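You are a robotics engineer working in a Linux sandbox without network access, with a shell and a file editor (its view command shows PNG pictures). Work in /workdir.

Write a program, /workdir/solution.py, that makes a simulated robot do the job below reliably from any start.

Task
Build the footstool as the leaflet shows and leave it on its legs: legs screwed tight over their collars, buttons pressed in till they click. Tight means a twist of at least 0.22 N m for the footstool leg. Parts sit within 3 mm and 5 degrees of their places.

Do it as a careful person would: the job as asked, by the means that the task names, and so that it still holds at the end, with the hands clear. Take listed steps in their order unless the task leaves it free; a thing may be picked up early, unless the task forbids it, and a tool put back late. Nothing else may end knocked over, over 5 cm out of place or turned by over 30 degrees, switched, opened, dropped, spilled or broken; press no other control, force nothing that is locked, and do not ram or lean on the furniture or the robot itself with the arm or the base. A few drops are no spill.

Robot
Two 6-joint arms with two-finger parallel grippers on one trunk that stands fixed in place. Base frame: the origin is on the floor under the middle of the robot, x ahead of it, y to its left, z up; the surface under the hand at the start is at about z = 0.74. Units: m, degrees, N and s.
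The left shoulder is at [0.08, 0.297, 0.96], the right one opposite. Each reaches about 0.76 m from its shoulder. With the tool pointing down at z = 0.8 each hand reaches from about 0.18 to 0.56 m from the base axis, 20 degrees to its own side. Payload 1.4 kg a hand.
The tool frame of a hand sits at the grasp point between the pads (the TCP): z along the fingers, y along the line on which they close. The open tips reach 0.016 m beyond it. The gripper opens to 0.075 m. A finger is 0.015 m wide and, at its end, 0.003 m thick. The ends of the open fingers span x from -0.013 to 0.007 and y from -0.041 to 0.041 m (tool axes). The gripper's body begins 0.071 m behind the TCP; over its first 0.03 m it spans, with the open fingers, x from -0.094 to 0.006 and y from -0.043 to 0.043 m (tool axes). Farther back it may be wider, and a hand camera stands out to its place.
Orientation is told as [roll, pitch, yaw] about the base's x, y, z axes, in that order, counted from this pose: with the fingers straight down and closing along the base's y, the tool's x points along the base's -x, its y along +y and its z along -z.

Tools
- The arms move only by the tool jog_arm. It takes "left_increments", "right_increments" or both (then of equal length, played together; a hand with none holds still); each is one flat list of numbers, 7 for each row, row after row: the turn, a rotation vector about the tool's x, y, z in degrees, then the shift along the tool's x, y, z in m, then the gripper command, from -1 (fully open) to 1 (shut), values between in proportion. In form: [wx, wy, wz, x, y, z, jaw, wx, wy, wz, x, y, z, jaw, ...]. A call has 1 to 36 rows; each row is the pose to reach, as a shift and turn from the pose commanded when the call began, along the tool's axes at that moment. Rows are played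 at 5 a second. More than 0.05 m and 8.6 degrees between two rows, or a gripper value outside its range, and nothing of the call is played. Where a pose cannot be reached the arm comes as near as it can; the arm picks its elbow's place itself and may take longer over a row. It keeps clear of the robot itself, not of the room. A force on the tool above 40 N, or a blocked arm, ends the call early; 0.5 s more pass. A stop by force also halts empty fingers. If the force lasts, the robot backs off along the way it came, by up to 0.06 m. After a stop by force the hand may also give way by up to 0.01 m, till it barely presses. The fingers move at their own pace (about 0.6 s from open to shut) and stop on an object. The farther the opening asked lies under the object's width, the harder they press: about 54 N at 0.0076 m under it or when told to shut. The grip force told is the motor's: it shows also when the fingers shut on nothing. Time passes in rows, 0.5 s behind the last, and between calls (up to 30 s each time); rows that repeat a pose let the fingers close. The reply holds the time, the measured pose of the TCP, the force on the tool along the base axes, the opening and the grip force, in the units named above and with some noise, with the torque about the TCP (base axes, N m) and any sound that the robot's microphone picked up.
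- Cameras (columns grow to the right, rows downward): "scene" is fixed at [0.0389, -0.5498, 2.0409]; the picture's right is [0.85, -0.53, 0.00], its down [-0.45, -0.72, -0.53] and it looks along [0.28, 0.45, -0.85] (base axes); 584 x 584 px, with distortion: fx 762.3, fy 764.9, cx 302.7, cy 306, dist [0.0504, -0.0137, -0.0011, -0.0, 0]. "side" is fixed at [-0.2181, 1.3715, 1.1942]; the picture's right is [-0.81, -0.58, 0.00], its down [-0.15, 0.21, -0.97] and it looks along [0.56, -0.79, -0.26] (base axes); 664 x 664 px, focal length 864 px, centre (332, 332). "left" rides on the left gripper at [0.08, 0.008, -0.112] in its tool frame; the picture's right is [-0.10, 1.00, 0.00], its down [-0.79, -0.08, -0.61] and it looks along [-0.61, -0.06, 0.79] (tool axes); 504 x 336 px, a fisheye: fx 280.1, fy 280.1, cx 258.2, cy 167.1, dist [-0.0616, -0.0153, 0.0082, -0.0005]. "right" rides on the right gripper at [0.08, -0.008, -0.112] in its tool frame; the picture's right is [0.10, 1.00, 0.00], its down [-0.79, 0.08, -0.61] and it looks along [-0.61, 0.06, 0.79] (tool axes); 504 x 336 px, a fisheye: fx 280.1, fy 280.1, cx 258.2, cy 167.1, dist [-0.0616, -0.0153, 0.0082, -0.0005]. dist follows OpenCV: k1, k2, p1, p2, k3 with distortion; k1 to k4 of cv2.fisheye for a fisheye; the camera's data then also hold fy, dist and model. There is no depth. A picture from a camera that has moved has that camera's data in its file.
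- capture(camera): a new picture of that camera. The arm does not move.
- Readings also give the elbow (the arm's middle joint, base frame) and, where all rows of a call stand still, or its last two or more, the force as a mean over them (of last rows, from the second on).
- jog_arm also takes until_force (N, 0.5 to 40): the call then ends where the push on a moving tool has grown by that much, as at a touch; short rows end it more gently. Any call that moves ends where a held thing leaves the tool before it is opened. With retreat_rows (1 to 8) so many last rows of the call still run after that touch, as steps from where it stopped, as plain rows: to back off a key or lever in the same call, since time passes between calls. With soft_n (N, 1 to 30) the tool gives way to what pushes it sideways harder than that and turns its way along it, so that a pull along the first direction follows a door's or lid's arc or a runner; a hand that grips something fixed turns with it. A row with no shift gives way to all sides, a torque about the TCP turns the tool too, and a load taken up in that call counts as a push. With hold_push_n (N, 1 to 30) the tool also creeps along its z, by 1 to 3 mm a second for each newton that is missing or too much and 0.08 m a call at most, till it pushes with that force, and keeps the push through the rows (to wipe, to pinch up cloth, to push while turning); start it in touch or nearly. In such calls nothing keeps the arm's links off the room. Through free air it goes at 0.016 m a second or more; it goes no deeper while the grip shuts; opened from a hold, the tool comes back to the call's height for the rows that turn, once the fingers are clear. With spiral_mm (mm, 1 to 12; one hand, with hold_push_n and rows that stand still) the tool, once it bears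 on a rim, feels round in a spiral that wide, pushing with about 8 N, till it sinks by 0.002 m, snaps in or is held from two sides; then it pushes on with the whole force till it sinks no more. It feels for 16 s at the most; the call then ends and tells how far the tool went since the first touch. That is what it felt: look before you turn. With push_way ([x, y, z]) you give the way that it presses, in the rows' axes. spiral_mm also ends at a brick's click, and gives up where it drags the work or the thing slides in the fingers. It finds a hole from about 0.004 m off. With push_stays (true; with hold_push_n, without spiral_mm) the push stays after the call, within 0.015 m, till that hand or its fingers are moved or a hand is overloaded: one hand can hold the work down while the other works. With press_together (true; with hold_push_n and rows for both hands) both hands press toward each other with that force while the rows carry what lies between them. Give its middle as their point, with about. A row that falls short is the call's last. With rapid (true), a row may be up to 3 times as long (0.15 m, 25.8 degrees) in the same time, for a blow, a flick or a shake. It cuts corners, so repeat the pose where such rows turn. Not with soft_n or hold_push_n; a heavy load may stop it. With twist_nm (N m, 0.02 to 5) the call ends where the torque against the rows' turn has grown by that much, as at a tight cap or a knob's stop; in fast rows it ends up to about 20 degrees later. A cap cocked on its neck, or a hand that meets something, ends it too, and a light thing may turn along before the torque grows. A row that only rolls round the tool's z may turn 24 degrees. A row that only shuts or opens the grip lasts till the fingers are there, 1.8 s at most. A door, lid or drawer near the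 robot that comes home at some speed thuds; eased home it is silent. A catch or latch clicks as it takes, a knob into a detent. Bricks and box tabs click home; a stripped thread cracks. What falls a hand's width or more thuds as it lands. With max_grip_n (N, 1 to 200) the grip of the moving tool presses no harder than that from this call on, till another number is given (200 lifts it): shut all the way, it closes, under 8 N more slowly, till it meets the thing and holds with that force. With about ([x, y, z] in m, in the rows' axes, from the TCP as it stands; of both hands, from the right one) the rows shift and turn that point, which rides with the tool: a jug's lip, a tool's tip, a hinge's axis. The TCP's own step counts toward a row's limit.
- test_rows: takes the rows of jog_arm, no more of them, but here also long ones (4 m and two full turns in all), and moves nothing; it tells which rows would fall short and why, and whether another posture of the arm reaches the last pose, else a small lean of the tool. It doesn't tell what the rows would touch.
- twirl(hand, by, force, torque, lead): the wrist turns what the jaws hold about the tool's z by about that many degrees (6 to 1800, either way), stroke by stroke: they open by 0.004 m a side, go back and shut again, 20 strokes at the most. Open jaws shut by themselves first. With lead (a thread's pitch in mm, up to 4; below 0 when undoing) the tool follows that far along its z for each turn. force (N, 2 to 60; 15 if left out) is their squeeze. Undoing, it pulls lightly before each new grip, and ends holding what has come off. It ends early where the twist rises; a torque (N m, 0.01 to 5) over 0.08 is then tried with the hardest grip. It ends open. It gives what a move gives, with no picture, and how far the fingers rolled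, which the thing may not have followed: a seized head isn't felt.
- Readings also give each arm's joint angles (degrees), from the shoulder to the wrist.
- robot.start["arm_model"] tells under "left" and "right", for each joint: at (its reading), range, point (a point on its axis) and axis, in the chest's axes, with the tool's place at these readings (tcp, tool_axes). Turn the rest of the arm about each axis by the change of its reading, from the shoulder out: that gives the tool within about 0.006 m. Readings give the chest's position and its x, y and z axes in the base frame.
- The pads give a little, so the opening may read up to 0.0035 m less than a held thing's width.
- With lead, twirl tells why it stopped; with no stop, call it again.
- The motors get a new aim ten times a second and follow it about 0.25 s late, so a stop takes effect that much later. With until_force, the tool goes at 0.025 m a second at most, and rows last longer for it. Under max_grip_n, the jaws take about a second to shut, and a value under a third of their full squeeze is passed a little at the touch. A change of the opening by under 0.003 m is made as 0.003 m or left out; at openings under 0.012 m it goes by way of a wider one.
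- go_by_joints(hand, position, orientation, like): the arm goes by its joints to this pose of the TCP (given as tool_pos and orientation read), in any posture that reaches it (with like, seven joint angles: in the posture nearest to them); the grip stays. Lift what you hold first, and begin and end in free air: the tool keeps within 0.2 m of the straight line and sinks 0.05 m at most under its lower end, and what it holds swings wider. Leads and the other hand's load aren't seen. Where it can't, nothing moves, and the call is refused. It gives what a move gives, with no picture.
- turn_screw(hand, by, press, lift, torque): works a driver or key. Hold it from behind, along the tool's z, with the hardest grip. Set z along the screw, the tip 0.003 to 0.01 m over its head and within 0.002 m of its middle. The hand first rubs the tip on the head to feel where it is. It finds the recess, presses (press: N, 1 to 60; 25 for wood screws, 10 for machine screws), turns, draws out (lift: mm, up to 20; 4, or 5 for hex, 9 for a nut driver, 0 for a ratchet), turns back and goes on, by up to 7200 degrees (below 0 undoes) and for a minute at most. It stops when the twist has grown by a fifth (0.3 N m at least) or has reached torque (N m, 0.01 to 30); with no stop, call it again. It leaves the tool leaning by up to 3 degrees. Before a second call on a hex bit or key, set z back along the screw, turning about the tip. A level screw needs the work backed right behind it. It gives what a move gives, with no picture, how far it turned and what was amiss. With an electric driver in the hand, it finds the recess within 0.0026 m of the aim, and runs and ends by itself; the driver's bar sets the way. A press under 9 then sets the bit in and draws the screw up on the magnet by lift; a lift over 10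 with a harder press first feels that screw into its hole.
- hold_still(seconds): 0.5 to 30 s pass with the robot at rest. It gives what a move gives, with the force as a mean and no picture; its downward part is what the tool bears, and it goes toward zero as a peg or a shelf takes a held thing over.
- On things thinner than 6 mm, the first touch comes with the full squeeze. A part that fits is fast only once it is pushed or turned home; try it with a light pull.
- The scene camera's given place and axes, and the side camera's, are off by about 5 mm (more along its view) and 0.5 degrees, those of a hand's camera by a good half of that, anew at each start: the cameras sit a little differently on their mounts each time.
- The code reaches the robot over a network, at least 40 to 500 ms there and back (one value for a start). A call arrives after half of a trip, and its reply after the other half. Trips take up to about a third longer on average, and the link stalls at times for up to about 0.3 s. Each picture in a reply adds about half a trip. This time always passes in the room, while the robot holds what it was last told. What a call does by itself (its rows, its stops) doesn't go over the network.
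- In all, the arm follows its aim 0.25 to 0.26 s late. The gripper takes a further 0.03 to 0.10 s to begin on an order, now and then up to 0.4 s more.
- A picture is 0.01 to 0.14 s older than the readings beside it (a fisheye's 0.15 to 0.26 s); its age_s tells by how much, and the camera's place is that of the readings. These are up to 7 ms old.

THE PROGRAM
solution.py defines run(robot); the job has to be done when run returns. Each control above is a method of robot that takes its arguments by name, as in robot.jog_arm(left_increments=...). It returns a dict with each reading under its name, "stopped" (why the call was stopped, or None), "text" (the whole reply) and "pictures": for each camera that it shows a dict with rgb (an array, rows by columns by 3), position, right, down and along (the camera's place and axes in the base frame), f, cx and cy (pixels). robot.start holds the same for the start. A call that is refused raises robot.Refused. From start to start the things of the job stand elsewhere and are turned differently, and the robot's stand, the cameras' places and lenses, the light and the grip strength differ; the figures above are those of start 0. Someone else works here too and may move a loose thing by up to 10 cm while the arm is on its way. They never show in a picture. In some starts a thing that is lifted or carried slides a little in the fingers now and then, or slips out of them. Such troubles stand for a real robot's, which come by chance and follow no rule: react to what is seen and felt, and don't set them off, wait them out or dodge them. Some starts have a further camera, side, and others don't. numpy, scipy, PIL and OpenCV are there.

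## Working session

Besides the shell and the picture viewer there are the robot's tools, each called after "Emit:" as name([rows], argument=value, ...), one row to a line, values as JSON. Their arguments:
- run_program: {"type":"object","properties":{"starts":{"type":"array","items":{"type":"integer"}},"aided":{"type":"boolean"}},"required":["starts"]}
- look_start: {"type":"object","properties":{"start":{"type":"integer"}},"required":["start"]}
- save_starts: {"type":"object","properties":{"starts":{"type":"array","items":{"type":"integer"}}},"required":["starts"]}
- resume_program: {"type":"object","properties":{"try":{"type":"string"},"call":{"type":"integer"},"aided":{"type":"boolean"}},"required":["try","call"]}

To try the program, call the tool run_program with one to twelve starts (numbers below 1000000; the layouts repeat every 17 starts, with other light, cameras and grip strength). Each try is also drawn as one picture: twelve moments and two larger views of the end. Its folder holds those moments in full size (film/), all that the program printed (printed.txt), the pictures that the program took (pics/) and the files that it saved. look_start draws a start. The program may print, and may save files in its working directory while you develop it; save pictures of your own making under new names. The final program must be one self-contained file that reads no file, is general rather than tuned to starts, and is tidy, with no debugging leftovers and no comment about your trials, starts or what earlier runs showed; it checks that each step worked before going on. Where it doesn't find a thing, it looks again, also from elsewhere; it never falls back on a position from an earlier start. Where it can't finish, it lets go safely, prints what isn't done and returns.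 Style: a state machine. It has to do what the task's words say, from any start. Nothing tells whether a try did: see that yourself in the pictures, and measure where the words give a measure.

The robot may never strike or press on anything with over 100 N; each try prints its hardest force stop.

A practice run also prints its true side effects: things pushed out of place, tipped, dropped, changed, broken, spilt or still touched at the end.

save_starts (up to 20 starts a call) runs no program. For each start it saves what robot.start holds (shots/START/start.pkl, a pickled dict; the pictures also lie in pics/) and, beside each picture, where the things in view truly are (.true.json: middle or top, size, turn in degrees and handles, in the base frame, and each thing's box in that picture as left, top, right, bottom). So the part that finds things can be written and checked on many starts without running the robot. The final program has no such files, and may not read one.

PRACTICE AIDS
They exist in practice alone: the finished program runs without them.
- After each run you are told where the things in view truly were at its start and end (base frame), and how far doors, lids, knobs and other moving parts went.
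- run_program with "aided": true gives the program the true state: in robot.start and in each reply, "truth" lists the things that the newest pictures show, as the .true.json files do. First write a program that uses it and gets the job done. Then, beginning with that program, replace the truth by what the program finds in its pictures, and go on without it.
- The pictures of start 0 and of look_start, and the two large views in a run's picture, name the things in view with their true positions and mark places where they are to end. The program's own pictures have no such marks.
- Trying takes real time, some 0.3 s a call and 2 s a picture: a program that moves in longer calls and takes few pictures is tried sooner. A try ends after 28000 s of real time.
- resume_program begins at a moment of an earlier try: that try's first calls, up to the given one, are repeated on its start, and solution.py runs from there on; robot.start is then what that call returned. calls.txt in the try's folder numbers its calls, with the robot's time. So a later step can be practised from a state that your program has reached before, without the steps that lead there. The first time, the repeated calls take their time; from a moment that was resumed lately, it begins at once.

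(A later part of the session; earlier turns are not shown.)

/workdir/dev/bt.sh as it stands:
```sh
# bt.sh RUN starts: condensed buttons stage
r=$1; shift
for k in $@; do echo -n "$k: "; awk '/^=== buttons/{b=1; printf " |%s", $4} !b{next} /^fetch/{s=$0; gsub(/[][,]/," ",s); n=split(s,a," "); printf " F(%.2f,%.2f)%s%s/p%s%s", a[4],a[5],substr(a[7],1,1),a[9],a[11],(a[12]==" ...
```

```bash
cd /workdir/dev; cat src/90_job.py
```

```text
# ---------------------------------------------------------------- the job

STATES = ("survey", "clear_bench", "collars", "draw_near", "legs", "turn_over", "slats", "pad", "buttons")
LEAFLET = {"collars": "putting the collars on", "legs": "screwing the legs on", "turn_over": "standing the stool up",
           "slats": "laying the slats in", "pad": "fitting the pad", "buttons": "pressing the buttons in"}


class Job(Handler):
    """The state machine. Each state does one step, checks it, and names the state that comes next."""

    PATIENCE, STEPS = 8, 150

    def run(self, state="survey"):
        for _ in range(self.STEPS):
            if state == "done" or self.setbacks > self.PATIENCE:
                break
            checkpoint(self, state)  # DEV
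            try:
                if self.setbacks:
                    self.recover()
                if state != "survey":
                    self.take_stock()
                state, self.setbacks = getattr(self, "state_" + state)(), 0
            except self.troubles as trouble:
                print(f"{state}: {trouble}")
                isinstance(trouble, Trouble) or print(traceback.format_exc())  # DEV
                self.setbacks += 1
        self.stand_back()
        self.report(state)

    def stand_back(self):
        """Put down whatever is still held and take the hands clear."""
        for self.setbacks in (1, self.PATIENCE):
            with suppress(*self.troubles):
                self.recover()
        for arm in self.arms * 2:
            with suppress(*self.troubles):
                self.park(arm)

    def report(self, state):
        silent = sum(not button.fast for button in self.world.fitted(BUTTON))
        if state != "done":
            print("Not done:", ", ".join(LEAFLET[name] for name in STATES[STATES.index(state):] if name in LEAFLET))
        elif silent:
            print(f"Not done: {silent} of the buttons did not click.")
        else:
            print("The footstool is built.")

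    @property
    def frame(self):
        return self.loose(next(shape for shape in (FRAME, STOOL, FOOTSTOOL) if self.world.kit[shape]))[0]

    def loose(self, shape):
        """The parts of a shape that are still to be fitted; they are searched for if none is known."""
        if all(part.bearer for part in self.world.of(shape)):
            self.search(shape)
        parts = [part for part in self.world.of(shape) if part.bearer is None]
        if not parts:
            raise Trouble(f"no further {shape.name} is to be seen")
        return parts

    def next_seat(self, shape, bearer):
        """The farthest seat for this shape that is still empty."""
        return max(self.world.open_seats(shape), default=None,
                   key=lambda seat: min(norm((bearer.pose @ seat)[:3, 3] - root) for root in ROOT.values()))

    def recover(self):
        """Empty the hands and draw them off."""
        for arm in self.arms:
            for way in (self.put_back, self.put_back, self.let_go_here):
                try:
                    if self.still_holds(arm):
                        arm.held.mishaps += 1
                        way(arm)
                except self.troubles as trouble:
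                    print(f"recover: {trouble}")
            if Space(self.world, arm).room(arm.posture[None], arm.opening)[0] < 0.015:
                arm.follow([arm.posture], burden=np.zeros(3), free=False, rest=0)
                arm.grip(max(arm.jaw, arm.opening + 0.01))
                self.rise(arm, 0.05)

    def still_holds(self, arm):
        if arm.held:
            arm.grip(0)
        if arm.held and arm.opening < 0.012:
            part, arm.held, arm.burden = arm.held, None, np.zeros(3)
            self.lose(part)
        return bool(arm.held)

    def put_back(self, arm):
        """Put the held part down on a free spot, or else about where it was taken from."""
        part, home = arm.held, self.homes[arm.held.shape]
        with suppress(Trouble):
            if Space(self.world, arm).room(arm.posture[None], arm.opening)[0] < 0.02:
                self.rise(arm, 0.02)
        if part.shape.radius < 0.1:
            lies = {BUTTON: [*TOPPLED.poses, *UPTURNED.poses], LEG: FALLEN.poses[::4], SLAT: FLAT.poses[::4]}.get(part.shape, [])
            stops = list(islice(self.free_spots(part, [arm]), 20 * (part.shape is not BUTTON)))
            for spot in islice(self.free_spots(part, [arm], size=part.shape.radius), 12):
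                stops += [shifted(T, [*spot[:2, 3], TABLE]) for T in lies]
        else:
            stops = [moved(home, self.dice.normal(0, by, 6) * [1, 1, 0, 0, 0, 8]) for by in np.linspace(0, 0.04, 40)]
            skins = np.array([carry(T, part.shape.skin) for T in stops])
            stops = np.array(stops)[room_around(skins, np.zeros(1), Space(self.world, arm).bodies) > 4 * MM]
        self.put_down(arm, next((T for T in stops if self.can_put(arm, T)), home))

    def can_put(self, arm, T):
        try:
            self.best_turn(arm, T, "put")
        except Trouble:
            return False
        return True

    def let_go_here(self, arm):
        """Lower the held part till it rests on whatever is below it, and open the fingers little by little."""
        part, height = arm.held, np.inf
        with suppress(Trouble):
            while arm.pose[2, 3] < height - 4 * MM:
                height = arm.pose[2, 3]
                self.lower(arm, 0.012)
            self.bear(arm, np.zeros(3))
        arm.held, arm.burden = None, np.zeros(3)
        self.lose(part)
        for opening in np.linspace(arm.opening, GRASPS[part.shape].opening, 4)[1:]:
            arm.grip(opening)
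        arm.glide(arm.pose @ pose(0.05 * Z), 0.006, free=False, partly=True)

    def take_stock(self):
        """Find again whatever has not been where it was expected."""
        for part in [part for part in self.world.parts if part.misses > 1 and (part.bearer is None or part.shape is BUTTON)]:
            self.lose(part)
        if self.last_known:
            self.search(*KIT)

    def state_survey(self):
        self.survey()
        self.loose(FRAME)
        return "clear_bench"

    def state_clear_bench(self):
        """Make room round the frame: the slats wait on the pad, the buttons farther off."""
        world, frame, pad = self.world, self.frame, self.loose(PAD)[0]
        bench = [obstacle(cone(-1, 1, 0.24, 0.24, frame.place))]
        if self.setbacks > self.PATIENCE // 2:
            return "collars"
        for button in world.of(BUTTON):
            on_collar = any(norm((button.place - collar.place)[:2]) < 0.036 for collar in world.of(COLLAR))
            if (on_collar or norm(button.place - frame.place) < 0.24) and self.put_aside(button, bench):
                return "clear_bench"
        for slat in world.of(SLAT):
            near = norm(slat.place - frame.place) < 0.24
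            if slat.place[2] < pad.place[2] and (self.drag(slat) or self.lay_on(pad, slat) or near and self.put_aside(slat, bench)):
                return "clear_bench"
        return "collars"

    def lay_on(self, pad, slat):
        """Lay a slat on the pad, well away from the frame. Tells whether that could be done."""
        start, moves = self.holds(slat, slat.pose), []
        lengthwise = pose(grid([-0.05, 0, 0.05], [-0.075, 0, 0.075], [0.028]), rz(np.pi / 2))
        for stop in pad.pose @ np.vstack([lengthwise, pose(grid(np.linspace(-0.1, 0.1, 6), [0], [0.028]))]):
            if room_around(carry(stop, SLAT.skin)[None], np.zeros(1), self.world.bodies(pad, slat))[0] > 0.03:
                move = self.link(slat, start, self.holds(slat, stop, "put", start))
                crowding = 5 * ramp(norm(stop[:3, 3] - self.frame.place), 0.38, 0.2)
                moves.append(move._replace(cost=move.cost + crowding, stop=stop))
        move = cheapest(moves)
        if np.isfinite(move.cost):
            self.shift(move)
        return np.isfinite(move.cost)

    def state_collars(self):
        frame = self.frame
        seat = self.next_seat(COLLAR, frame)
        if seat is None:
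            return "draw_near"
        arm = self.fetch(self.loose(COLLAR), frame.pose @ seat)
        self.insert(arm, frame, seat, 0.0195)
        return "collars"

    def state_draw_near(self):
        move = Siting(self, self.frame).for_screwing()
        if move:
            self.shift(move)
        return "clear_bench" if move else "legs"

    def state_legs(self):
        frame = self.frame
        for leg in self.world.fitted(LEG):
            if not leg.fast:
                Screwing(self, leg).run()
                return "legs"
        seat = self.next_seat(LEG, frame)
        if seat is None:
            self.world.unite(frame, STOOL)
            return "turn_over"
        legs = self.loose(LEG)
        fallen = [leg for leg in legs if lean(leg.pose) > 20 * DEG and self.setbacks < 3]
        arm = self.fetch(fallen or legs, frame.pose @ seat)
        self.insert(arm, frame, seat, 0.012, 4.5 * MM)
        return "legs"

    def state_turn_over(self):
        stool = self.frame
        siting, upright = Siting(self, stool), lean(stool.pose) < 3 * DEG
        move = siting.on_its_legs(self.loose(PAD)[0])
        if (move or upright) and self.clear_site(move.stop if move else stool.pose):
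            return "turn_over"
        if upright and not move:
            print("rest", siting.rest_of_job(self.frame.pose), np.diff(siting.detail, prepend=0))  # DEV
            return "slats"
        if not move or self.setbacks == 3 and not upright:
            move = siting.on_its_side() or move or siting.turned_about()
        if move:
            self.shift(move)
        elif not self.make_room(stool):
            raise Trouble("there is no room to turn the stool over")
        return "turn_over"

    def clear_site(self, T):
        """Move away a button that the pad would overhang, were the stool to stand here. Tells whether it did."""
        site, around = (prism(carry(T, PAD.corners + by * np.sign(PAD.corners)), 0, 2) for by in (0.05, 0.08))
        return self.setbacks < 4 and any(self.put_aside(button, [obstacle(around)])
                                         for button in self.world.of(BUTTON) if site.distance(button.place) < 0)

    def state_slats(self):
        stool = self.frame
        seat = self.next_seat(SLAT, stool)
        if seat is None:
            return "pad"
        arm = self.fetch(self.loose(SLAT), stool.pose @ seat)
        self.insert(arm, stool, seat, 0.012)
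        return "slats"

    def state_pad(self):
        stool, pad = self.frame, self.loose(PAD)[0]
        goal = stool.pose @ SEATS[PAD][0]
        if is_seated(pad, stool):
            self.world.put(pad, stool, pose([*pad.place[:2], goal[2, 3]], rz(heading(pad.pose))), SEATED)
            self.world.unite(pad, FOOTSTOOL)
            return "buttons"
        move = Siting(self, pad).for_fitting(goal)
        if not move and self.plan(pad, goal).cost == np.inf:
            move = Siting(self, stool).on_its_legs(pad, anyhow=True)
        if move:
            self.shift(move)
        else:
            Padding(self, self.fetch([pad], goal), stool).run()
        return "pad"

    def state_buttons(self):
        stool = self.frame
        for button in self.world.fitted(BUTTON):
            if not button.fast and button.presses < 3:
                self.thumb(button)
                return "buttons"
        seat = self.next_seat(BUTTON, stool)
        if seat is None:
            return "done"
        arm = self.fetch(self.loose(BUTTON), stool.pose @ seat)
        button = arm.held
        self.insert(arm, stool, seat, 0.011)
        button.fast = arm.clicked()
        return "buttons"

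    def thumb(self, button):
        """Press a button that stands in its hole home with the shut fingertips."""
        R = np.vstack([ALL_ROUND @ ry(pitch * DEG) for pitch in PITCHES])
        hands = pose(button.place + 0.011 * Z - R @ NIP, R)
        costs = {arm: stiff(arm, shifted(hands, 0.03 * Z)) + stiff(arm, hands) + lean(hands) for arm in self.arms}
        arm = min(self.arms, key=lambda arm: costs[arm].min())
        hand = inv(button.pose) @ hands[costs[arm].argmin()]
        self.travel(arm, shifted(button.pose @ hand, 0.03 * Z), 0.0)
        self.world.doubt(button.bearer, SETTLED)
        self.make_sure(arm, button)
        arm.glide(shifted(button.pose @ hand, 5 * MM * Z))
        arm.nudge(NIP, button.place, MM)
        arm.heard, button.presses = [], button.presses + 1
        self.lower(arm, 7 * MM)
        self.press(arm, NIP - 0.007 * Z, (10, 16, 22, 27))
        button.fast = arm.clicked()
        self.rise(arm, 0.03)


def run(robot):
    Job(robot).run()
```

```bash
cd /workdir/dev; cat src/60_handle.py
```

```text
# ---------------------------------------------------------------- taking hold and letting go

class Grasp(NamedTuple):
    """Poses of a hand in a part's frame: before it shuts, once it is shut, and where it comes from and goes back to.
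    Where the part reaches up to the wrist, the last joint has to stay turned to one side (+1 or -1)."""
    open: np.ndarray
    shut: np.ndarray
    entry: np.ndarray
    side: int = 0

    def at(self, T):
        return Grasp(T @ self.open, T @ self.shut, T @ self.entry, self.side + 0 * (T @ self.open)[..., 0, 0])

    def pick(self, index):
        return Grasp(*(hands[index] for hands in self))

    @property
    def back(self):
        return unit((self.entry - self.open)[..., :3, 3])


class Grasps:
    """The ways to hold a kind of part: a row for each way, a column for each like turn of the part."""

    def __init__(self, shape, turns, opening, squeeze, mass, lift, centre=np.zeros(3)):
        self.shape, self.turns, self.opening, self.squeeze = shape, pose(R=turns), opening, squeeze
        self.weight, self.lift, self.centre = -9.81 * mass * Z, lift, centre
        self.all = Grasp(*np.zeros((3, 0, len(turns), 4, 4)), np.zeros((0, len(turns))))
        self.widths = self.costs = self.fitting_costs = np.zeros(0)
        self.bulky = shape in (STOOL, PAD)

    def add(self, grasp, width, cost, fitting_cost=0.0):
        self.all = Grasp(*(np.vstack([old, [new]]) for old, new in zip(self.all, grasp.at(self.turns))))
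        self.widths, self.costs = np.r_[self.widths, width], np.r_[self.costs, cost]
        self.fitting_costs = np.r_[self.fitting_costs, fitting_cost]

    def nip(self, width, level, pitches, by_tips=True, at=np.eye(4), skew=0, roll=0, cost=0, fitting_cost=0, side=0):
        """Nip at a level, or with the fingers' lowest corner on it, tilted about the closing line."""
        for pitch in np.array(pitches) * DEG:
            rise, R = by_tips * 0.007 * (np.cos(pitch) + abs(np.sin(pitch))), ry(pitch) @ rz(roll)
            T = pose((level + rise) * Z - R @ NIP, R)
            entry = at @ shifted(T, self.lift * Z)
            self.add(Grasp(at @ pose(R=rz(skew)) @ T, at @ T, entry, side), width, cost + pitch ** 2 + max(pitch, 0),
                     fitting_cost + 4 * ramp(abs(pitch), 28 * DEG, 55 * DEG))
        return self

    def placed(self, grasp, T):
        """A grasp's poses with the part at this pose. Small parts, however they lie, are taken from above."""
        hands = grasp.at(T)
        if self.shape is STOOL:
            steeper = tipping(STOOL, T, hands.back) @ hands.entry
            return hands._replace(entry=pose(hands.entry[..., :3, 3], steeper[..., :3, :3]))
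        return hands if self.bulky else hands._replace(entry=shifted(hands.open, self.lift * Z))

    def stages(self, grasp, T, aim):
        """The hand's poses, empty and laden, where the part is to be "taken" from a pose, or "put" or "fitted" there."""
        hands = self.placed(grasp, T)
        empty = hands.open if aim == "taken" or aim == "put" and self.shape is PAD else hands.shut
        laden, entries = hands.shut, [hands.entry]
        if self.bulky and aim != "fitted":
            laden = tipping(self.shape, T, hands.back) @ laden
            if self.shape is PAD:
                entries = [shifted(hands.entry, up * Z) for up in (4 * MM, 0.04, 0.08)]
            elif aim == "put":
                empty = tipping(self.shape, T, hands.back, TIP / 2) @ empty
        return [shifted(empty, 4 * MM * Z), *entries], [shifted(laden, up * Z) for up in (4 * MM, 0.035)]

    def strain(self, arm, grasp, empty, laden):
        """A cost for stages near the joints' limits; infinite out of reach."""
        centres = (inv(grasp.shut) @ np.r_[self.centre, 1])[..., :3]
        others = [stiff(arm, T) for T in empty[1:]] + [stiff(arm, T, self.weight, centres) for T in laden[1 - self.bulky:]]
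        wrist = np.any(grasp.side) and grasp.side * (grasp.side * 52 * DEG - arm.reach(laden[0])[..., 5]) > 0
        return stiff(arm, empty[0]) + np.max(others, 0) + np.where(wrist, np.inf, 0)

    def cramped(self, space, grasp, T, aim):
        """A cost for grasps that come near the joints' limits or other things; infinite if they are barred."""
        empty, laden = self.stages(grasp, T, aim)
        costs = self.strain(space.arm, grasp, empty, laden) + 20 * empty[0][..., 2, 1] ** 2 * (not self.bulky)
        if self.shape is PAD and aim == "fitted":  # It may sag in the fingers, which the wrist has to make up for.
            sagged = [laden[0] @ pose(R=turn(axis, angle)) for axis in range(3) for angle in both(4.5 * DEG)]
            centres = inv(grasp.shut)[..., :3, 3]
            costs += np.minimum(np.max([stiff(space.arm, hand, self.weight, centres) for hand in sagged], 0), 9)
        if aim == "taken" and self.shape.radius < 0.1:
            eyes = (empty[1] @ space.arm.errors.drawn_mount)[..., :3, 3]
            costs += 5 * hidden(T[:3, 3], eyes.reshape(-1, 3), space.bodies, 0.0).reshape(costs.shape)
        for stage in empty + laden * self.bulky:
            some = np.isfinite(costs)
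            room = space.room(space.arm.reach(stage[some]), self.opening, load=False)
            costs[some] += np.where(room > 1.5 * MM, 4 * ramp(room, 5 * MM, 0), np.inf)
        some = np.isfinite(costs)
        for stage in empty[:2] * bool(some.any()):
            costs[some] += huddled(space.arm, stage[some], self.opening)
        return costs


def rail_grasps(shape):
    """The frame is held across a long rail, from below. Between its legs the hand has little play;
    then the rail may also be held from its outer edge or its top."""
    grasps = Grasps(shape, END_FOR_END, 0.06, 200, *((0.68, 0.04) if shape is FRAME else (1.1, 0.05, -0.022 * Z)))
    for R in END_FOR_END:
        below = pose(0.08 * Y, rx(np.pi) @ R)
        if shape is FRAME:
            grasps.nip(0.04, -0.0105, PITCHES[:-3], at=below)
        else:
            for side in (1, -1):
                for pitch, aside in ((10, -0.018), (15, -0.03)):
                    grasps.nip(0.04, -0.0105, [pitch], at=below @ pose(aside * X), cost=-40 * aside, side=side)
            grasps.nip(0.025, -0.034, PITCHES[:-2], at=pose(0.1 * Y, rx(-np.pi / 2) @ R))
            grasps.nip(0.04, -0.016, PITCHES[:-2], at=pose(0.08 * Y, R))
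    return grasps


def slat_grasps():
    """A slat is held across its width. Fingers that come askew turn it straight as they shut."""
    grasps = Grasps(SLAT, END_FOR_END, 0.07, 200, 0.04, 0.04)
    for along, skew, _ in grid([-0.06, -0.03, 0, 0.03, 0.06], [-32, 0, 32], [0]):
        grasps.nip(0.04, -0.004, PITCHES, at=pose(along * (0.8 if skew else 1) * Y, rz(np.pi / 2)), skew=skew * DEG,
                   cost=(along / 0.04) ** 2 + (skew / 20) ** 2)
    return grasps


def edge_grasps(depth):
    """The pad is held by an edge, with one finger slid this deep into the gap that its dowels leave."""
    def hand(pitch, slant, roll, aside, opening, level):
        R = ry(pitch * DEG) @ rx(slant * DEG) @ rz(roll * DEG)
        tips = grid(both(0.007), [(opening / 2 + 0.003) * np.sign(roll)], [-0.016]) @ R.T
        return pose([depth, aside, level] - np.r_[tips[:, :2].mean(0), tips[:, 2].min()], R)

    grasps, hull = Grasps(PAD, END_FOR_END, OPEN, 200, 0.5, depth + 0.028), PAD.hull()
    for side, asides, cost in ((pose(-0.1495 * X), [-0.06, 0, 0.06], 1.0),
                               (pose(-0.11 * Y, rz(np.pi / 2)), [-0.1, -0.06, 0, 0.06, 0.1], 0.0)):
        for slant, roll, aside in grid(np.arange(-50, 51, 10), both(90), asides):
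            for pitch, steep in ((-71, 0), (-65, 3)):
                T = hand(pitch, slant, roll, aside, OPEN, -0.0315)
                grasp = Grasp(T, hand(-90, slant, roll, aside, 0.045, -0.0255), shifted(T, -grasps.lift * X))
                room = np.min(hull.distance(carry(side @ T, HAND_BALLS[:, :3])) - HAND_BALLS[:, 3])
                awkward = steep + (slant / 40) ** 2 + (aside / 0.065) ** 2 + 6 * ramp(room, 0.015, 0)
                if room > 2 * MM:
                    grasps.add(grasp.at(side), 0.0455, cost + awkward)
    return grasps


PITCHES = (40, 30, 20, 10, 0, -10, -20, -28, -35, -40, -44, -48, -52)
GRASPS = {grasps.shape: grasps for grasps in (
    Grasps(COLLAR, ALL_ROUND, 0.056, 30, 0.05, 0.035).nip(0.042, -0.0027, PITCHES),
    Grasps(BUTTON, ALL_ROUND, 0.046, 25, 0.005, 0.035).nip(0.026, -0.005, PITCHES[:-2])
    .nip(0.026, -0.005, [-48], fitting_cost=3).nip(0.026, -0.005, (-52, -56), fitting_cost=6)
    .nip(0.0265, 0.003, (-58, -59.5), False, pose(-0.002 * X), roll=31 * DEG, fitting_cost=np.inf)
    .nip(0.026, 0, (-110, -90, -70, 70, 90, 110), False, fitting_cost=np.inf)
    .nip(0.026, -0.0027, (40, 20, 0, -20, -40, -48), at=pose(R=rx(np.pi)), cost=1, fitting_cost=np.inf),
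    Grasps(LEG, ALL_ROUND, 0.047, 30, 0.07, 0.05).nip(0.032, 0.003, PITCHES, False)
    .nip(0.0275, 0.045, (0, -20, -40, -52, -60, -68, -75, -82), False, cost=0.3, fitting_cost=np.inf)
    .nip(0.032, 0.003, (-125, -105, -87, -68, 55, 70, 87, 105, 125), False, cost=0.3, fitting_cost=np.inf),
    slat_grasps(), rail_grasps(FRAME), rail_grasps(STOOL), edge_grasps(0.021))}
IN_HAND = np.r_[1.5 * MM, 0.7 * MM, 1.5 * MM, 1.2 * DEG, 3 * DEG, 1.2 * DEG]
RELAY_COST = 1.5


class Move(NamedTuple):
    """A part is taken by a hand with a grasp; if it has to be passed on, it is put down at a stop."""
    cost: float
    part: Part = None
    arm: Arm = None
    grasp: Grasp = None
    width: float = None
    stop: np.ndarray = None


def least(costs):
    return min(grasps.min() for grasps in costs.values())


def cheapest(moves):
    return min(moves, key=lambda move: move.cost, default=Move(np.inf))


def strokes(part):
    """Ways by which a fingertip may draw a lying part along, and the tip's own way for each. A leg rolls under it."""
    if part.shape is LEG:
        along = unit(part.pose[:3, 2] * [1, 1, 0])
        ways = grid(np.linspace(-0.135, 0.135, 7), [-0.016, 0, 0.016], [0])
        return [ways @ [along, rolling * cross(Z, along), Z] for rolling in (1, 2)]
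    return [np.vstack([length * ALL_ROUND[::2] @ X for length in (0.025, 0.035, 0.05, 0.075, 0.12)])] * 2


class Handler(Scout):
    """Picks parts up, passes them from hand to hand by way of the table, and puts them in place."""

    def holds(self, part, T, aim="taken", among=None, but=()):
        """For each arm, the cost of each grasp of the part, were it at this pose; infinite where among is."""
        grasps, costs = GRASPS[part.shape], {}
        for arm in self.arms:
            space = Space(self.world, arm, [part, *but] + self.world.of(SLAT) * (part.shape is PAD), alone=True)
            own = grasps.costs / 2 + (grasps.fitting_costs if aim == "fitted" else 0)
            rows = np.isfinite(own if among is None else own + among[arm].min(1))
            costs[arm] = np.full(grasps.all.open.shape[:2], np.inf)
            if rows.any():
                costs[arm][rows] = own[rows, None] + grasps.cramped(space, grasps.all.pick(rows), T, aim)
        return costs

    def fits(self, part, T):
        return self.holds(part, shifted(T, 0.024 * Z * (part.shape is PAD)), "fitted")

    def link(self, part, start, end):
        """The best move between two poses, given the costs of the grasps at each."""
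        moves, grasps = [], GRASPS[part.shape]
        for arm in self.arms:
            costs = start[arm] + end[arm].min(1)[:, None]
            costs = costs + max(part.mishaps, self.setbacks) * self.dice.uniform(0.5, 1.5, costs.shape)
            best = np.unravel_index(costs.argmin(), costs.shape)
            moves.append(Move(costs[best], part, arm, grasps.all.pick(best), grasps.widths[best[0]]))
        return cheapest(moves)

    def free_spots(self, part, arms, shunned=(), size=None):
        """Poses in which the part could stand on the table, the roomiest and handiest for these arms first."""
        world = self.world
        spots = CHART[::5, ::5].reshape(-1, 3) + 0.008 * Z
        spots = spots[world.table.distance(spots) < -0.035]
        size = size or norm(part.shape.corners[:, :2]).max()
        costs = 0.5 * norm(spots - part.place) + ramp(world.table.distance(spots), -0.09, -0.035)
        for shape, T in [*world.bodies(part), *world.fixtures, *shunned]:
            height = carry(T, shape.corners)[:, 2].max() - TABLE
            room = prism(carry(T, shape.corners), 0, 2).distance(spots) - size
            costs += np.where(room > 0.016, 1.5 * ramp(room, 0.045 + 0.4 * min(height, 0.15), 0.01), np.inf)
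        for arm in arms:
            out = norm((spots - ROOT[arm.side])[:, :2])
            costs += np.where(out < 0.67, 3 * ramp(out, 0.42, 0.67) ** 2 + 2 * ramp(out, 0.28, 0.18), np.inf)
        for _ in range(30):
            if not np.isfinite(costs.min()):
                return
            spot = spots[costs.argmin()]
            costs[norm(spots - spot) < 0.04] = np.inf
            yield pose([*spot[:2], TABLE - part.shape.corners[:, 2].min()], rz(heading(part.pose)))

    def relays(self, part, start, spots, end):
        """Moves that leave a part at one of these spots, fit to be taken on. A button would topple, so it is laid down."""
        for spot in spots if np.isfinite(least(start) + least(end)) else ():
            moves = []
            for stop in shifted(TOPPLED.poses, [*spot[:2, 3], TABLE]) if part.shape is BUTTON else [spot]:
                move = self.link(part, start, self.holds(part, stop, "put", start))
                if np.isfinite(move.cost):
                    onward = self.link(part, self.holds(part, stop, among=end), end)
                    moves.append(move._replace(cost=move.cost + RELAY_COST + onward.cost, stop=stop))
            move = cheapest(moves)
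            if np.isfinite(move.cost):
                rolled = [moved(move.stop, np.eye(6)[5] * by) for by in both(50 * DEG) if part.shape is BUTTON]
                yield move._replace(cost=move.cost + sum(1.5 * ramp(least(self.holds(part, T)), 3, 9) for T in rolled))

    def plan(self, part, goal):
        """The next move that takes the part toward a pose, directly if that can be done."""
        start, end = self.holds(part, part.pose), self.fits(part, goal)
        moves = [self.link(part, start, end)]
        if part.shape is PAD:
            return moves[0]
        giver, taker = (min(self.arms, key=lambda arm: costs[arm].min()) for costs in (start, end))
        if moves[0].cost > start[giver].min() + end[taker].min() + RELAY_COST + 1 + part.mishaps:
            moves += islice(self.relays(part, start, self.free_spots(part, {giver, taker}), end), 3)
        if cheapest(moves).cost > 18 and lean(part.pose) > 20 * DEG and np.isfinite(start[giver].min()):
            moves.append(self.tumble(part, giver, start))
        if cheapest(moves).cost == np.inf > least(end):
            moves += islice(self.relays(part, start, self.free_spots(part, [giver]), start), 1)
        return cheapest(moves)

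    def tumble(self, part, arm, start):
< truncated lines 267-383 >
...     if low or part.shape is not PAD:
            self.homes[part.shape] = before
        if part.shape is PAD:
            self.scoop(move, hands.back)
        arm.grip(0, max_grip_n=grasps.squeeze)
        print("grip", arm.opening, arm.reply[arm.side + "_grip_force"])  # DEV
        if abs(arm.opening + 1.5 * MM - move.width) > 4.5 * MM:
            world.put(part, None, before, RESTING)
            raise Trouble(f"the fingers missed the {part}")
        if np.allclose(move.grasp.open, move.grasp.shut):
            T = shifted(part.pose, -(inv(arm.pose) @ part.pose @ move.grasp.shut)[1, 3] * arm.pose[:3, 1])
        else:
            T = arm.pose @ inv(move.grasp.shut)
        world.put(part, arm, T, IN_HAND * (2.5 if part.shape is PAD else 1))
        arm.held, arm.burden_at = part, carry(part.local, grasps.centre)
        if part.shape in (LEG, BUTTON):
            arm.grip(0, max_grip_n=200)
        arm.gripped = arm.opening
        self.bear(arm, 0.8 * grasps.weight)
        arm.glide(shifted(arm.pose, 0.035 * Z), 0.012 * arm.pace(), burden=grasps.weight, partly=True)
        print("lifted", gap(before, part.pose) / U6, arm.force, arm.gripped, arm.opening)  # DEV
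        self.see_hold(arm)
        print("seen", gap(before, part.pose) / U6)  # DEV
        part.mishaps -= 1

    def bear(self, arm, burden):
        """Take up a weight or give it up, little by little, without moving."""
        rows = int(norm(burden - arm.burden) / 1.5)
        if rows:
            arm.follow([arm.posture] * rows, burden=burden, free=False, rest=0)

    def scoop(self, move, back):
        """With one finger under the pad's edge, tip the pad until it lies flat on that finger."""
        move.arm.burden_at = NIP
        move.part.local = tipping(PAD, move.part.pose, back) @ move.part.pose
        T = shifted(move.part.pose @ move.grasp.shut, -0.014 * Z - 0.008 * back)
        move.arm.glide(T, 0.006, burden=0.45 * GRASPS[PAD].weight, free=False, partly=True)

    def close_in(self, arm, T, off, bearing):
        """Take the open fingers to a grasp, taking aim once more this far short of it. They may bear on the table."""
        arm.glide(shifted(T, off))
        if unit(off)[2] > 0.7:
            arm.nudge(NIP, carry(T, NIP), 1.5 * MM)
        else:
            arm.settle(shifted(T, off), 1.5 * MM)
        if bearing:
            self.lower(arm, bearing)
        arm.glide(shifted(arm.pose, arm.miss(T) @ unit(off) * unit(off) - bearing * Z), 0.008, free=False)
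        arm.home_in(T, -bearing * Z)
        print("grasp miss", arm.miss(T) / MM)  # DEV

    def take_fine_aim(self, move):
        """Look once more with the fingers round a small part, and centre them on it."""
        arm, part = move.arm, move.part
        if self.look(arm, part):
            T = part.pose @ move.grasp.open
            arm.home_in(T)
            arm.nudge(NIP, carry(T, NIP), MM * (1 + ramp(lean(T), 35 * DEG, 60 * DEG)))
            if arm.miss(T)[2] < -2 * MM:
                self.lower(arm, -arm.miss(T)[2])
            print("fine miss", arm.miss(T) / MM)  # DEV
        elif part.misses:
            self.make_sure(arm, part)

    def see_hold(self, arm, *others):
        """See how the part sits in the fingers, where it may have slid. Tells whether that could be seen."""
        part, world, down = arm.held, self.world, -Z
        if part.shape.taper:  # The fingers close in as it slides along its axis.
            low, high, wide, narrow = part.shape.taper
            slid = (arm.gripped - arm.opening) / 2 * (high - low) / (wide - narrow)
            down = down + part.pose[:3, 2] * part.pose[2, 2]
            if slid > 4 * MM:
                part.local, arm.gripped = part.local @ pose(-slid * Z), arm.opening
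                world.doubt(part, 4 * SLID)
        self.look(arm, part, *others)
        match = self.view.seen.get(part, 0.6 if part in self.view.missed else 1)
        if match < 0.8:
            swung = arm.pose @ pose(NIP, ry(np.array([0, -14, 14, -30, 30]) * DEG)) @ shifted(part.local, -NIP)
            sunk = np.arange(0, min(0.045, part.shape.radius) * norm(down) + MM, 0.008)
            guesses = np.vstack([shifted(swung, by * unit(down)) for by in sunk])
            world.find_again(self.view, part, guesses, 3 * SLID, match + 0.1)
            print("slid", match, self.view.seen.get(part), gap(inv(arm.move.grasp.shut), part.local) / U6, arm.opening)  # DEV
        return part not in self.view.missed

    def check_hold(self, arm, *bearer):
        """Make sure that the part is still held well, and that its bearer-to-be is there."""
        part = arm.held
        for _ in range(2):
            if self.see_hold(arm, *bearer) and all(self.view.seen.keys() & {one, *self.world.family(one)} for one in bearer):
                if bearer and norm(carry(inv(part.local), NIP) - carry(arm.move.grasp.shut, NIP)) > 0.022:
                    raise Trouble(f"the {part} has slid far in the fingers")
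                return
        for one in self.view.missed.intersection(bearer):
            one.misses += 1
        raise Trouble(f"the {part} or its place is not seen as expected")

    def present_grasp(self, arm):
        return arm.move.grasp.at(inv(arm.move.grasp.shut @ arm.held.local))

    def best_turn(self, arm, T, aim="fitted"):
        """Of the poses in which the held part looks as at this one, the one that the hand reaches best.
        A button that has turned a little in the fingers may be left to lean."""
        part, grasps, options = arm.held, GRASPS[arm.held.shape], []
        present, planned = self.present_grasp(arm), arm.move.grasp
        slant = pose(part.shape.foot, (planned.shut @ part.local)[:3, :3]) @ pose(-part.shape.foot)
        ways = [(present, 0, np.eye(4)), (planned, 2, slant) if part.shape is BUTTON else (planned, 100, np.eye(4))]
        for grasp, cost, slant in ways[:1 + (norm(gap(present.shut, planned.shut)[3:]) < 9 * DEG)]:
            turned = grasp.at(grasps.turns)
            costs = cost + grasps.cramped(Space(self.world, arm, alone=True), turned, T, aim)
            costs += 0.1 * np.nan_to_num(np.abs(arm.reach(T @ turned.shut) - arm.posture)[:, 5])
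            options.append((costs.min(), T @ grasps.turns[costs.argmin()] @ slant))
        cost, best = min(options, key=lambda option: option[0])
        if cost == np.inf:
            raise Trouble(f"as it sits in the hand, the {part} cannot be brought to {np.round(T[:3, 3], 3)}")
        return best

    def put_down(self, arm, T):
        """Stand the held part on the table. A hand that holds it from one side lets the far side touch first."""
        part, T = arm.held, self.best_turn(arm, T, "put")
        back = GRASPS[part.shape].placed(self.present_grasp(arm), T).back
        landing = tipping(part.shape, T, back) @ T
        self.travel(arm, shifted(landing, 0.03 * Z) @ inv(part.local))
        seen = self.see_hold(arm)
        if seen:
            above = shifted(landing, (0.008 + 0.04 * part.shape.radius) * Z)
            arm.glide(above @ inv(part.local), 0.012 * arm.pace(), partly=True)
        for near, stride in ((1.5 * MM, 0.012), (8 * MM, 0.02)):
            height = np.inf
            while near < part.place[2] - landing[2, 3] < height - 2.5 * MM:
                height = part.place[2] - landing[2, 3]
                self.lower(arm, min(height + near / 1.5, stride))
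        print("put down", gap(landing, part.pose) / U6, arm.force)  # DEV
        if seen and part.place[2] - landing[2, 3] > 0.011 + 0.01 * part.mishaps:
            self.last_known.append(T[:3, 3] * [1, 1, 0] + TABLE * Z)
            raise Trouble(f"something lies in the way of the {part}")
        T = moved(T, gap(landing, part.pose) * [1, 1, 0, 0, 0, 1])
        if GRASPS[part.shape].bulky:
            self.let_down(arm, T, back)
        else:
            self.release(arm, None, T, TOPPLED.spread if lean(T) > 20 * DEG else RESTING)

    def let_down(self, arm, T, back):
        """Tip a bulky part into its resting pose as far as the hand can go along, and let it sink the rest."""
        part, grasps = arm.held, GRASPS[arm.held.shape]
        hands = grasps.placed(self.present_grasp(arm), T)
        self.bear(arm, 0.3 * grasps.weight)
        arc = arm.reach(np.array([tipping(part.shape, T, back, angle) for angle in np.linspace(TIP, 0, 14)]) @ hands.shut)
        count = int(np.cumprod(Space(self.world, arm).room(arc, grasps.opening, load=False) > 0).sum())
        arm.follow([arm.posture, *arc[1:count]], burden=np.zeros(3), free=False)
        print("let down", count, gap(T, part.pose) / U6, arm.force)  # DEV
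        arm.held = None
        self.world.put(part, None, T, RESTING * [2, 2, 2, 1, 1, 1])
        for opening in np.linspace(arm.opening, grasps.opening, 4)[1:]:
            arm.grip(opening)
        arm.glide(shifted(arm.pose, arm.miss(hands.open)), 0.005, free=False, partly=True)
        arm.glide(shifted(arm.pose, 0.025 * back), 0.008, free=False, partly=True)
        arm.glide(hands.entry, 0.008, free=False, partly=True)
        self.make_sure(arm, part)
        print("released", gap(T, part.pose) / U6, true_button(arm))  # DEV

    def hover(self, arm, bearer, seat, off):
        """Bring the held part's lowest point exactly this far off its seat, going by what the camera shows."""
        part = arm.held
        T = shifted(bearer.pose @ seat, off) @ inv(part.local)
        arm.glide(T, 0.006)
        arm.settle(T, point=carry(part.local, part.shape.foot))
        self.check_hold(arm, bearer)
        print("in hand", part.local[:3, 3] / MM, "lean %.1f" % (lean(part.pose) / DEG), gap(bearer.pose @ seat, part.pose)[:3] / MM, true_button(arm))  # DEV
        arm.nudge(carry(part.local, part.shape.foot), carry(bearer.pose @ seat, part.shape.foot) + off)

    def lower(self, arm, by):
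        arm.glide(shifted(arm.pose, -by * Z), 0.003, free=False, partly=True)

    def feel_in(self, arm, T, rim):
        """Bear lightly on the rim and rub across the hole till the part sinks. Tells whether it has."""
        part = arm.held
        goal = carry(T, part.shape.foot) + (rim - 6 * MM) * Z
        self.lower(arm, carry(part.pose, part.shape.foot)[2] - goal[2])
        beyond, last = 0.0, np.zeros(3)
        for strokes_left in range(7)[::-1]:
            way = goal - carry(part.pose, part.shape.foot)
            print("  feel", -way / MM, arm.force, true_button(arm))  # DEV
            beyond = min(beyond + 2.5 * MM, 0.011) if norm(way - last) < 1.5 * MM else 5 * MM
            if way[2] > -2.5 * MM or norm(way[:2]) > 0.012 or not strokes_left:
                return way[2] > -2.5 * MM and norm(way[:2]) < 5 * MM
            ahead, last = unit((way + self.dice.normal(0, 0.4 * MM, 3)) * [1, 1, 0]), way
            stroke = np.arange(0, norm(way[:2]) + beyond, 1.5 * MM)[:, None] * ahead + way * Z
            arm.follow(arm.reach(shifted(arm.pose, stroke)), free=False)

    def rub(self, arm, start, along, width, has_sunk):
        """Zigzag the hand about a pose, quickly along one way and slowly across it, till the held part has sunk."""
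        phases = np.linspace(0, 2 * np.pi, 71)[1:, None]
        path = 0.7 * width * np.sin(10 * phases) * along + width * np.sin(phases) * cross(Z, unit(along))
        for piece in np.split(path, 5):
            if not has_sunk():
                arm.follow(arm.reach(shifted(start, piece)), free=False)

    def press(self, arm, point, forces):
        """Bear down at a point of the hand, harder and harder till there is a click. Gives its height under that load."""
        T, arm.burden_at = arm.pose, point
        for force in forces:
            if not arm.clicked():
                with suppress(Trouble):  # A hand that bears hard on something may count as blocked.
                    arm.follow([arm.reach(T)] * 2, burden=force * Z, free=False)
                print("  press", force, arm.miss(T) / MM, arm.force, true_button(arm))  # DEV
        height = carry(arm.pose, point)[2]
        arm.follow([arm.posture] * 2, burden=np.zeros(3), free=False, rest=0)
        return height

    def sink(self, arm, T, rim, rest):
        """Lower a part that has passed its rim; a button is pushed on. Tells whether it went well down."""
        part = arm.held
        self.lower(arm, part.place[2] - T[2, 3] - rest)
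        print("lowered", gap(T, part.pose) / U6, arm.force, true_button(arm))  # DEV
        if part.shape is BUTTON:
            return self.press(arm, carry(part.local, -0.008 * Z), [10]) + 0.008 < T[2, 3] + 4.5 * MM or arm.clicked()
        return part.place[2] < T[2, 3] + rim - 4.5 * MM

    def insert(self, arm, bearer, seat, rim, rest=0.0):
        """Lower the held part past a rim this high over its seat, down to where it comes to rest, and let go."""
        part, world, hole = arm.held, self.world, tuple(seat[:2, 3])
        seat = inv(bearer.pose) @ self.best_turn(arm, bearer.pose @ seat)
        outward = unit(((bearer.pose @ seat)[:3, 3] - ROOT[arm.side]) * [1, 1, 0])
        self.travel(arm, shifted(bearer.pose @ seat, (rim + 0.02) * Z) @ inv(part.local))
        world.doubt(bearer, SETTLED * (bearer.shape is FOOTSTOOL))
        self.check_hold(arm, bearer)
        world.tried_holes.add(hole)
        for nearer, width in np.array([[0, 0], [1.2, 0], [0, 4], [1.2, 5], [-1, 6]]) * MM:
            self.hover(arm, bearer, seat, (rim + 3.5 * MM) * Z - nearer * outward)
            T = bearer.pose @ seat
            sunk = self.feel_in(arm, T, rim)
            if width and not sunk:
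                level = part.place[2] - 3 * MM
                start = pose([*T[:2, 3], level], T[:3, :3]) @ inv(part.local)
                self.rub(arm, start, 2 * outward, width, lambda: part.place[2] < level)
                print("rubbed")  # DEV
                sunk = self.feel_in(arm, T, rim)
            world.doubt(bearer, SETTLED if bearer.shape is FOOTSTOOL else 0.5 * NUDGED)
            if (sunk or part.shape is BUTTON and arm.clicked()) and self.sink(arm, T, rim, rest):
                return self.release(arm, bearer, shifted(T, rest * Z), SEATED)
            world.doubt(part, SLID)
            arm.glide(shifted(arm.pose, 0.01 * Z), partly=True)
        raise Trouble(f"the {part} does not go in")

    def release(self, arm, bearer, T, spread):
        """Open the fingers and draw them off; the part stays at this pose, give or take."""
        self.bear(arm, np.zeros(3))
        arm.follow([arm.posture], burden=np.zeros(3), free=False, rest=0)
        part, arm.held = arm.held, None
        self.world.put(part, bearer, T, spread)
        seat = part.local
        arm.grip(arm.opening + 0.014)
        self.rise(arm, GRASPS[part.shape].lift)
        if not self.is_there(arm, part) or bearer and norm((part.local - seat)[:2, 3]) > 3 * MM:
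            self.lose(part)
            raise Trouble(f"the {part} did not stay where it was put")
        print("released", gap(T, part.pose) / U6, true_button(arm))  # DEV
```

```bash
cd /workdir/dev; bash bt.sh 035 83 | fold -w 230
```

```text
83:  |1061 F(0.45,-0.10)l2.4/p35 |1097 snap |1108 F(0.71,-0.24)r6.4/p48>relay F(0.33,-0.04)r7.1/p60>relay F(0.35,-0.05)l3.8/p35 |1203 snap |1213 F(0.28,-0.20)l1.1/p28 snap |1245 F(0.62,-0.31)r5.8/p30>relay F(0.38,-0.04)l2.3/p10>re
lay !!left arm was stopped: stop |1295 F(0.38,0.38)l3.0/p30 !!fingers missed  |1313 F(0.37,0.38)l3.2/p30 !! is not where it should be |1320 F(0.38,0.38)l4.8/p30 !!fingers missed  |1335 F(0.38,0.38)l4.6/p30 !! is not where it shoul
d be |1342 F(0.38,0.38)l6.0/p30 rub rub rub !! does not go in |1470 |1493 |1507 |1522 F(0.40,-0.34)r2.2/p35 |1563 snap |1575 F(0.51,-0.35)r2.5/p0>relay F(0.36,-0.05)l0.7/p28 |1637 snap |1646 F(0.28,-0.36)r1.0/p28 |1678 snap |1690 
F(0.67,-0.36)r9.1/p132>relay !! did not stay where it was |1714 F(0.37,-0.36)r10.6/p132>relay F(0.38,-0.38)r6.5/p70>relay F(0.32,-0.04)l2.7/p20 |1812 snap |1821
```

```bash
cd /workdir/dev; sed -n 267,384p src/60_handle.py
```

```text
        """A move that stands a fallen part up, or lays it so that it can be stood up, or at least more nearly."""
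        moves, grasps = [], GRASPS[part.shape]
        for spot in islice(self.free_spots(part, [arm], size=part.shape.radius), 0, 12, 3):
            standing = self.holds(part, spot, "put")
            moves.append(self.link(part, start, standing)._replace(stop=spot))
            for lie in (lie for lie in LIES if lie.shape is part.shape and 0 < lie.tilt < 100):
                for stop in shifted(grasps.turns[::4] @ lie.poses[0], [*spot[:2, 3], TABLE]):
                    move = self.link(part, start, self.holds(part, stop, "put", start))
                    if np.isfinite(move.cost):
                        onward = self.link(part, self.holds(part, stop, among=standing), standing).cost
                        moves.append(move._replace(cost=move.cost + min(onward + 2, 10 + 4 * lean(stop)), stop=stop))
        move = cheapest(moves)
        return move._replace(cost=move.cost + 4)

    def fetch(self, parts, goal):
        """Get one of these parts into a hand that can take it to the goal. Gives that arm."""
        for _ in range(6):
            parts = sorted(parts, key=lambda part: norm(part.place - goal[:3, 3]) + 0.2 * part.mishaps)
            move = Move(np.inf)
            for part in parts:
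                move = cheapest([move, self.plan(part, goal)])
                if move.cost < 7:
                    break
            if move.cost > 7 and (self.make_room(move.part or parts[0]) or self.drag(move.part or parts[0])):
                continue
            if not np.isfinite(move.cost):
                break
            print("fetch", move.part, move.arm.side, "cost %.1f" % move.cost, "pitch %.0f" % (lean(move.grasp.open) / DEG), move.stop is not None and move.stop[:3, 3])  # DEV
            self.pick(move)
            if move.stop is None:
                return move.arm
            self.put_down(move.arm, move.stop)
            parts = [move.part]
        self.lose(parts[0])
        raise Trouble(f"no hand can bring the {parts[0]} to its place")

    def shift(self, move):
        print("shift", move.part, move.arm.side, "cost %.1f" % move.cost, "pitch %.0f" % (lean(move.grasp.open) / DEG), move.stop[:3, 3], "%.0f" % (heading(move.stop) / DEG))  # DEV
        self.pick(move)
        self.put_down(move.arm, move.stop)

    def make_room(self, part):
        """Move a loose neighbour away if it badly hinders the best grasp of a part. Tells whether it did."""
        small = [other for other in self.world.parts
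                 if other is not part and other.bearer is None and other.shape.radius < 0.1]
        free = self.holds(part, part.pose, but=small)
        if not least(free) + 2.5 < least(self.holds(part, part.pose)) + part.mishaps:
            return False
        move = self.link(part, free, free)
        middles, radii = arm_balls(move.arm, move.arm.reach(part.pose @ move.grasp.open)[None], OPEN)
        rooms = {other: room_around(middles, radii, [(other.shape, other.pose)])[0] for other in small}
        shunned = [obstacle(prism(middles[0, :-LINK_COUNT], 0, 1))]
        return any(self.put_aside(other, shunned) or self.drag(other)
                   for other in sorted(small, key=rooms.get) if rooms[other] < 0.015)

    def put_aside(self, part, shunned):
        """Move a part to a free spot outside the shunned bodies. Tells whether that could be done."""
        start = self.holds(part, part.pose)
        arm = min(self.arms, key=lambda arm: start[arm].min())
        move = next(self.relays(part, start, self.free_spots(part, [arm], shunned), start), None)
        if move:
            self.shift(move)
        return bool(move)

    def drag(self, part):
        """Draw or push a part that no hand can grasp well to where one can. Tells whether that was called for."""
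        as_it_is = least(self.holds(part, part.pose))
        if part.place[2] > TABLE + 0.1 or as_it_is < (14 if part.shape is SLAT else np.inf):
            return False
        R = np.vstack([ALL_ROUND @ ry(pitch) @ rz(roll)
                       for pitch, roll, _ in grid([40, 25, 0, -25, -50, -62, -70], [-90, 0, 90], [0]) * DEG])
        top, options = np.r_[part.place[:2], carry(part.pose, part.shape.corners)[:, 2].max()], []
        top, aheads = {SLAT: (top, (-0.006, 0.011)), BUTTON: (part.place - 3 * MM * Z, [-0.026])}.get(part.shape, (top, [-0.006]))
        for way, stroke in zip(*strokes(part)):
            path = carry(part.pose, part.shape.skin) + np.linspace(0.3, 1, 6)[:, None, None] * way + 3 * MM * Z
            if room_around(path, np.zeros(1), self.world.bodies(part)).min() < MM:
                continue
            onward = least(self.holds(part, shifted(part.pose, way))) + 15 * norm(way)
            hands = np.vstack([pose(top + ahead * unit(stroke) + 0.016 * R[:, :, 2], R) for ahead in aheads])
            for arm in self.arms * bool(onward < as_it_is - 5 and self.world.table.distance(part.place + way) < -0.03):
                space, costs = Space(self.world, arm, [part], alone=True), onward + lean(hands)
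                for T in (hands, shifted(hands, stroke / 2), shifted(hands, stroke), shifted(hands, 0.015 * Z)):
                    costs += np.where(space.room(arm.reach(T), 0.0) > 4 * MM, stiff(arm, T) + huddled(arm, T, 0.0), np.inf)
                options.append((costs.min(), arm, shifted(hands[costs.argmin()], -part.place), way, stroke))
        cost, arm, hand, way, stroke = min(options, key=lambda option: option[0], default=[np.inf] * 5)
        if cost == np.inf:
            return False
        print("drag", part, arm.side, "cost %.1f pitch %.0f" % (cost, lean(hand) / DEG), way)  # DEV
        opening = OPEN / 2 * (part.shape.radius < 0.03)  # Shut fingers would hide a small part.
        self.travel(arm, Space(self.world, arm).way_off(shifted(hand, part.place + 0.01 * Z), 0.03, opening), opening)
        self.make_sure(arm, part)
        arm.glide(shifted(hand, part.place + 8 * MM * Z), 0.006, jaw=0.0)
        arm.settle(shifted(hand, part.place + 8 * MM * Z), 1.5 * MM)
        arm.burden_at = NIP
        for T in (shifted(hand, part.place - MM * Z), shifted(hand, part.place - MM * Z + stroke)):
            arm.glide(T, 0.004, burden=3 * Z, free=False, partly=True)
        arm.glide(shifted(arm.pose, 0.015 * Z), burden=np.zeros(3), partly=True)
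        self.world.put(part, None, shifted(part.pose, way), 2 * RESTING)
        self.rise(arm, 0.03)
        arm.grip(OPEN / 2)
        self.make_sure(arm, part)
        return True

    def pick(self, move):
        """Look at the part from close by, go to it, shut the fingers on it and lift it."""
        world, arm, part, grasps = self.world, move.arm, move.part, GRASPS[move.part.shape]
        low = part.place[2] < TABLE + 0.1
        bearing = 5 * MM * low if part.shape is PAD else 1.5 * MM * min(part.mishaps, 3)
        part.mishaps += 1
        hands = grasps.placed(move.grasp, part.pose)
        self.travel(arm, shifted(hands.entry, 0.012 * (1 - hands.back[2]) * Z), grasps.opening)
        self.make_sure(arm, part)
        self.close_in(arm, part.pose @ move.grasp.open, max(grasps.lift - 0.022, 0.016) * hands.back, bearing)
        if part.shape is BUTTON:
            self.take_fine_aim(move)
        arm.move, arm.heard, before = move, [], part.pose
        if low or part.shape is not PAD:
            self.homes[part.shape] = before
```

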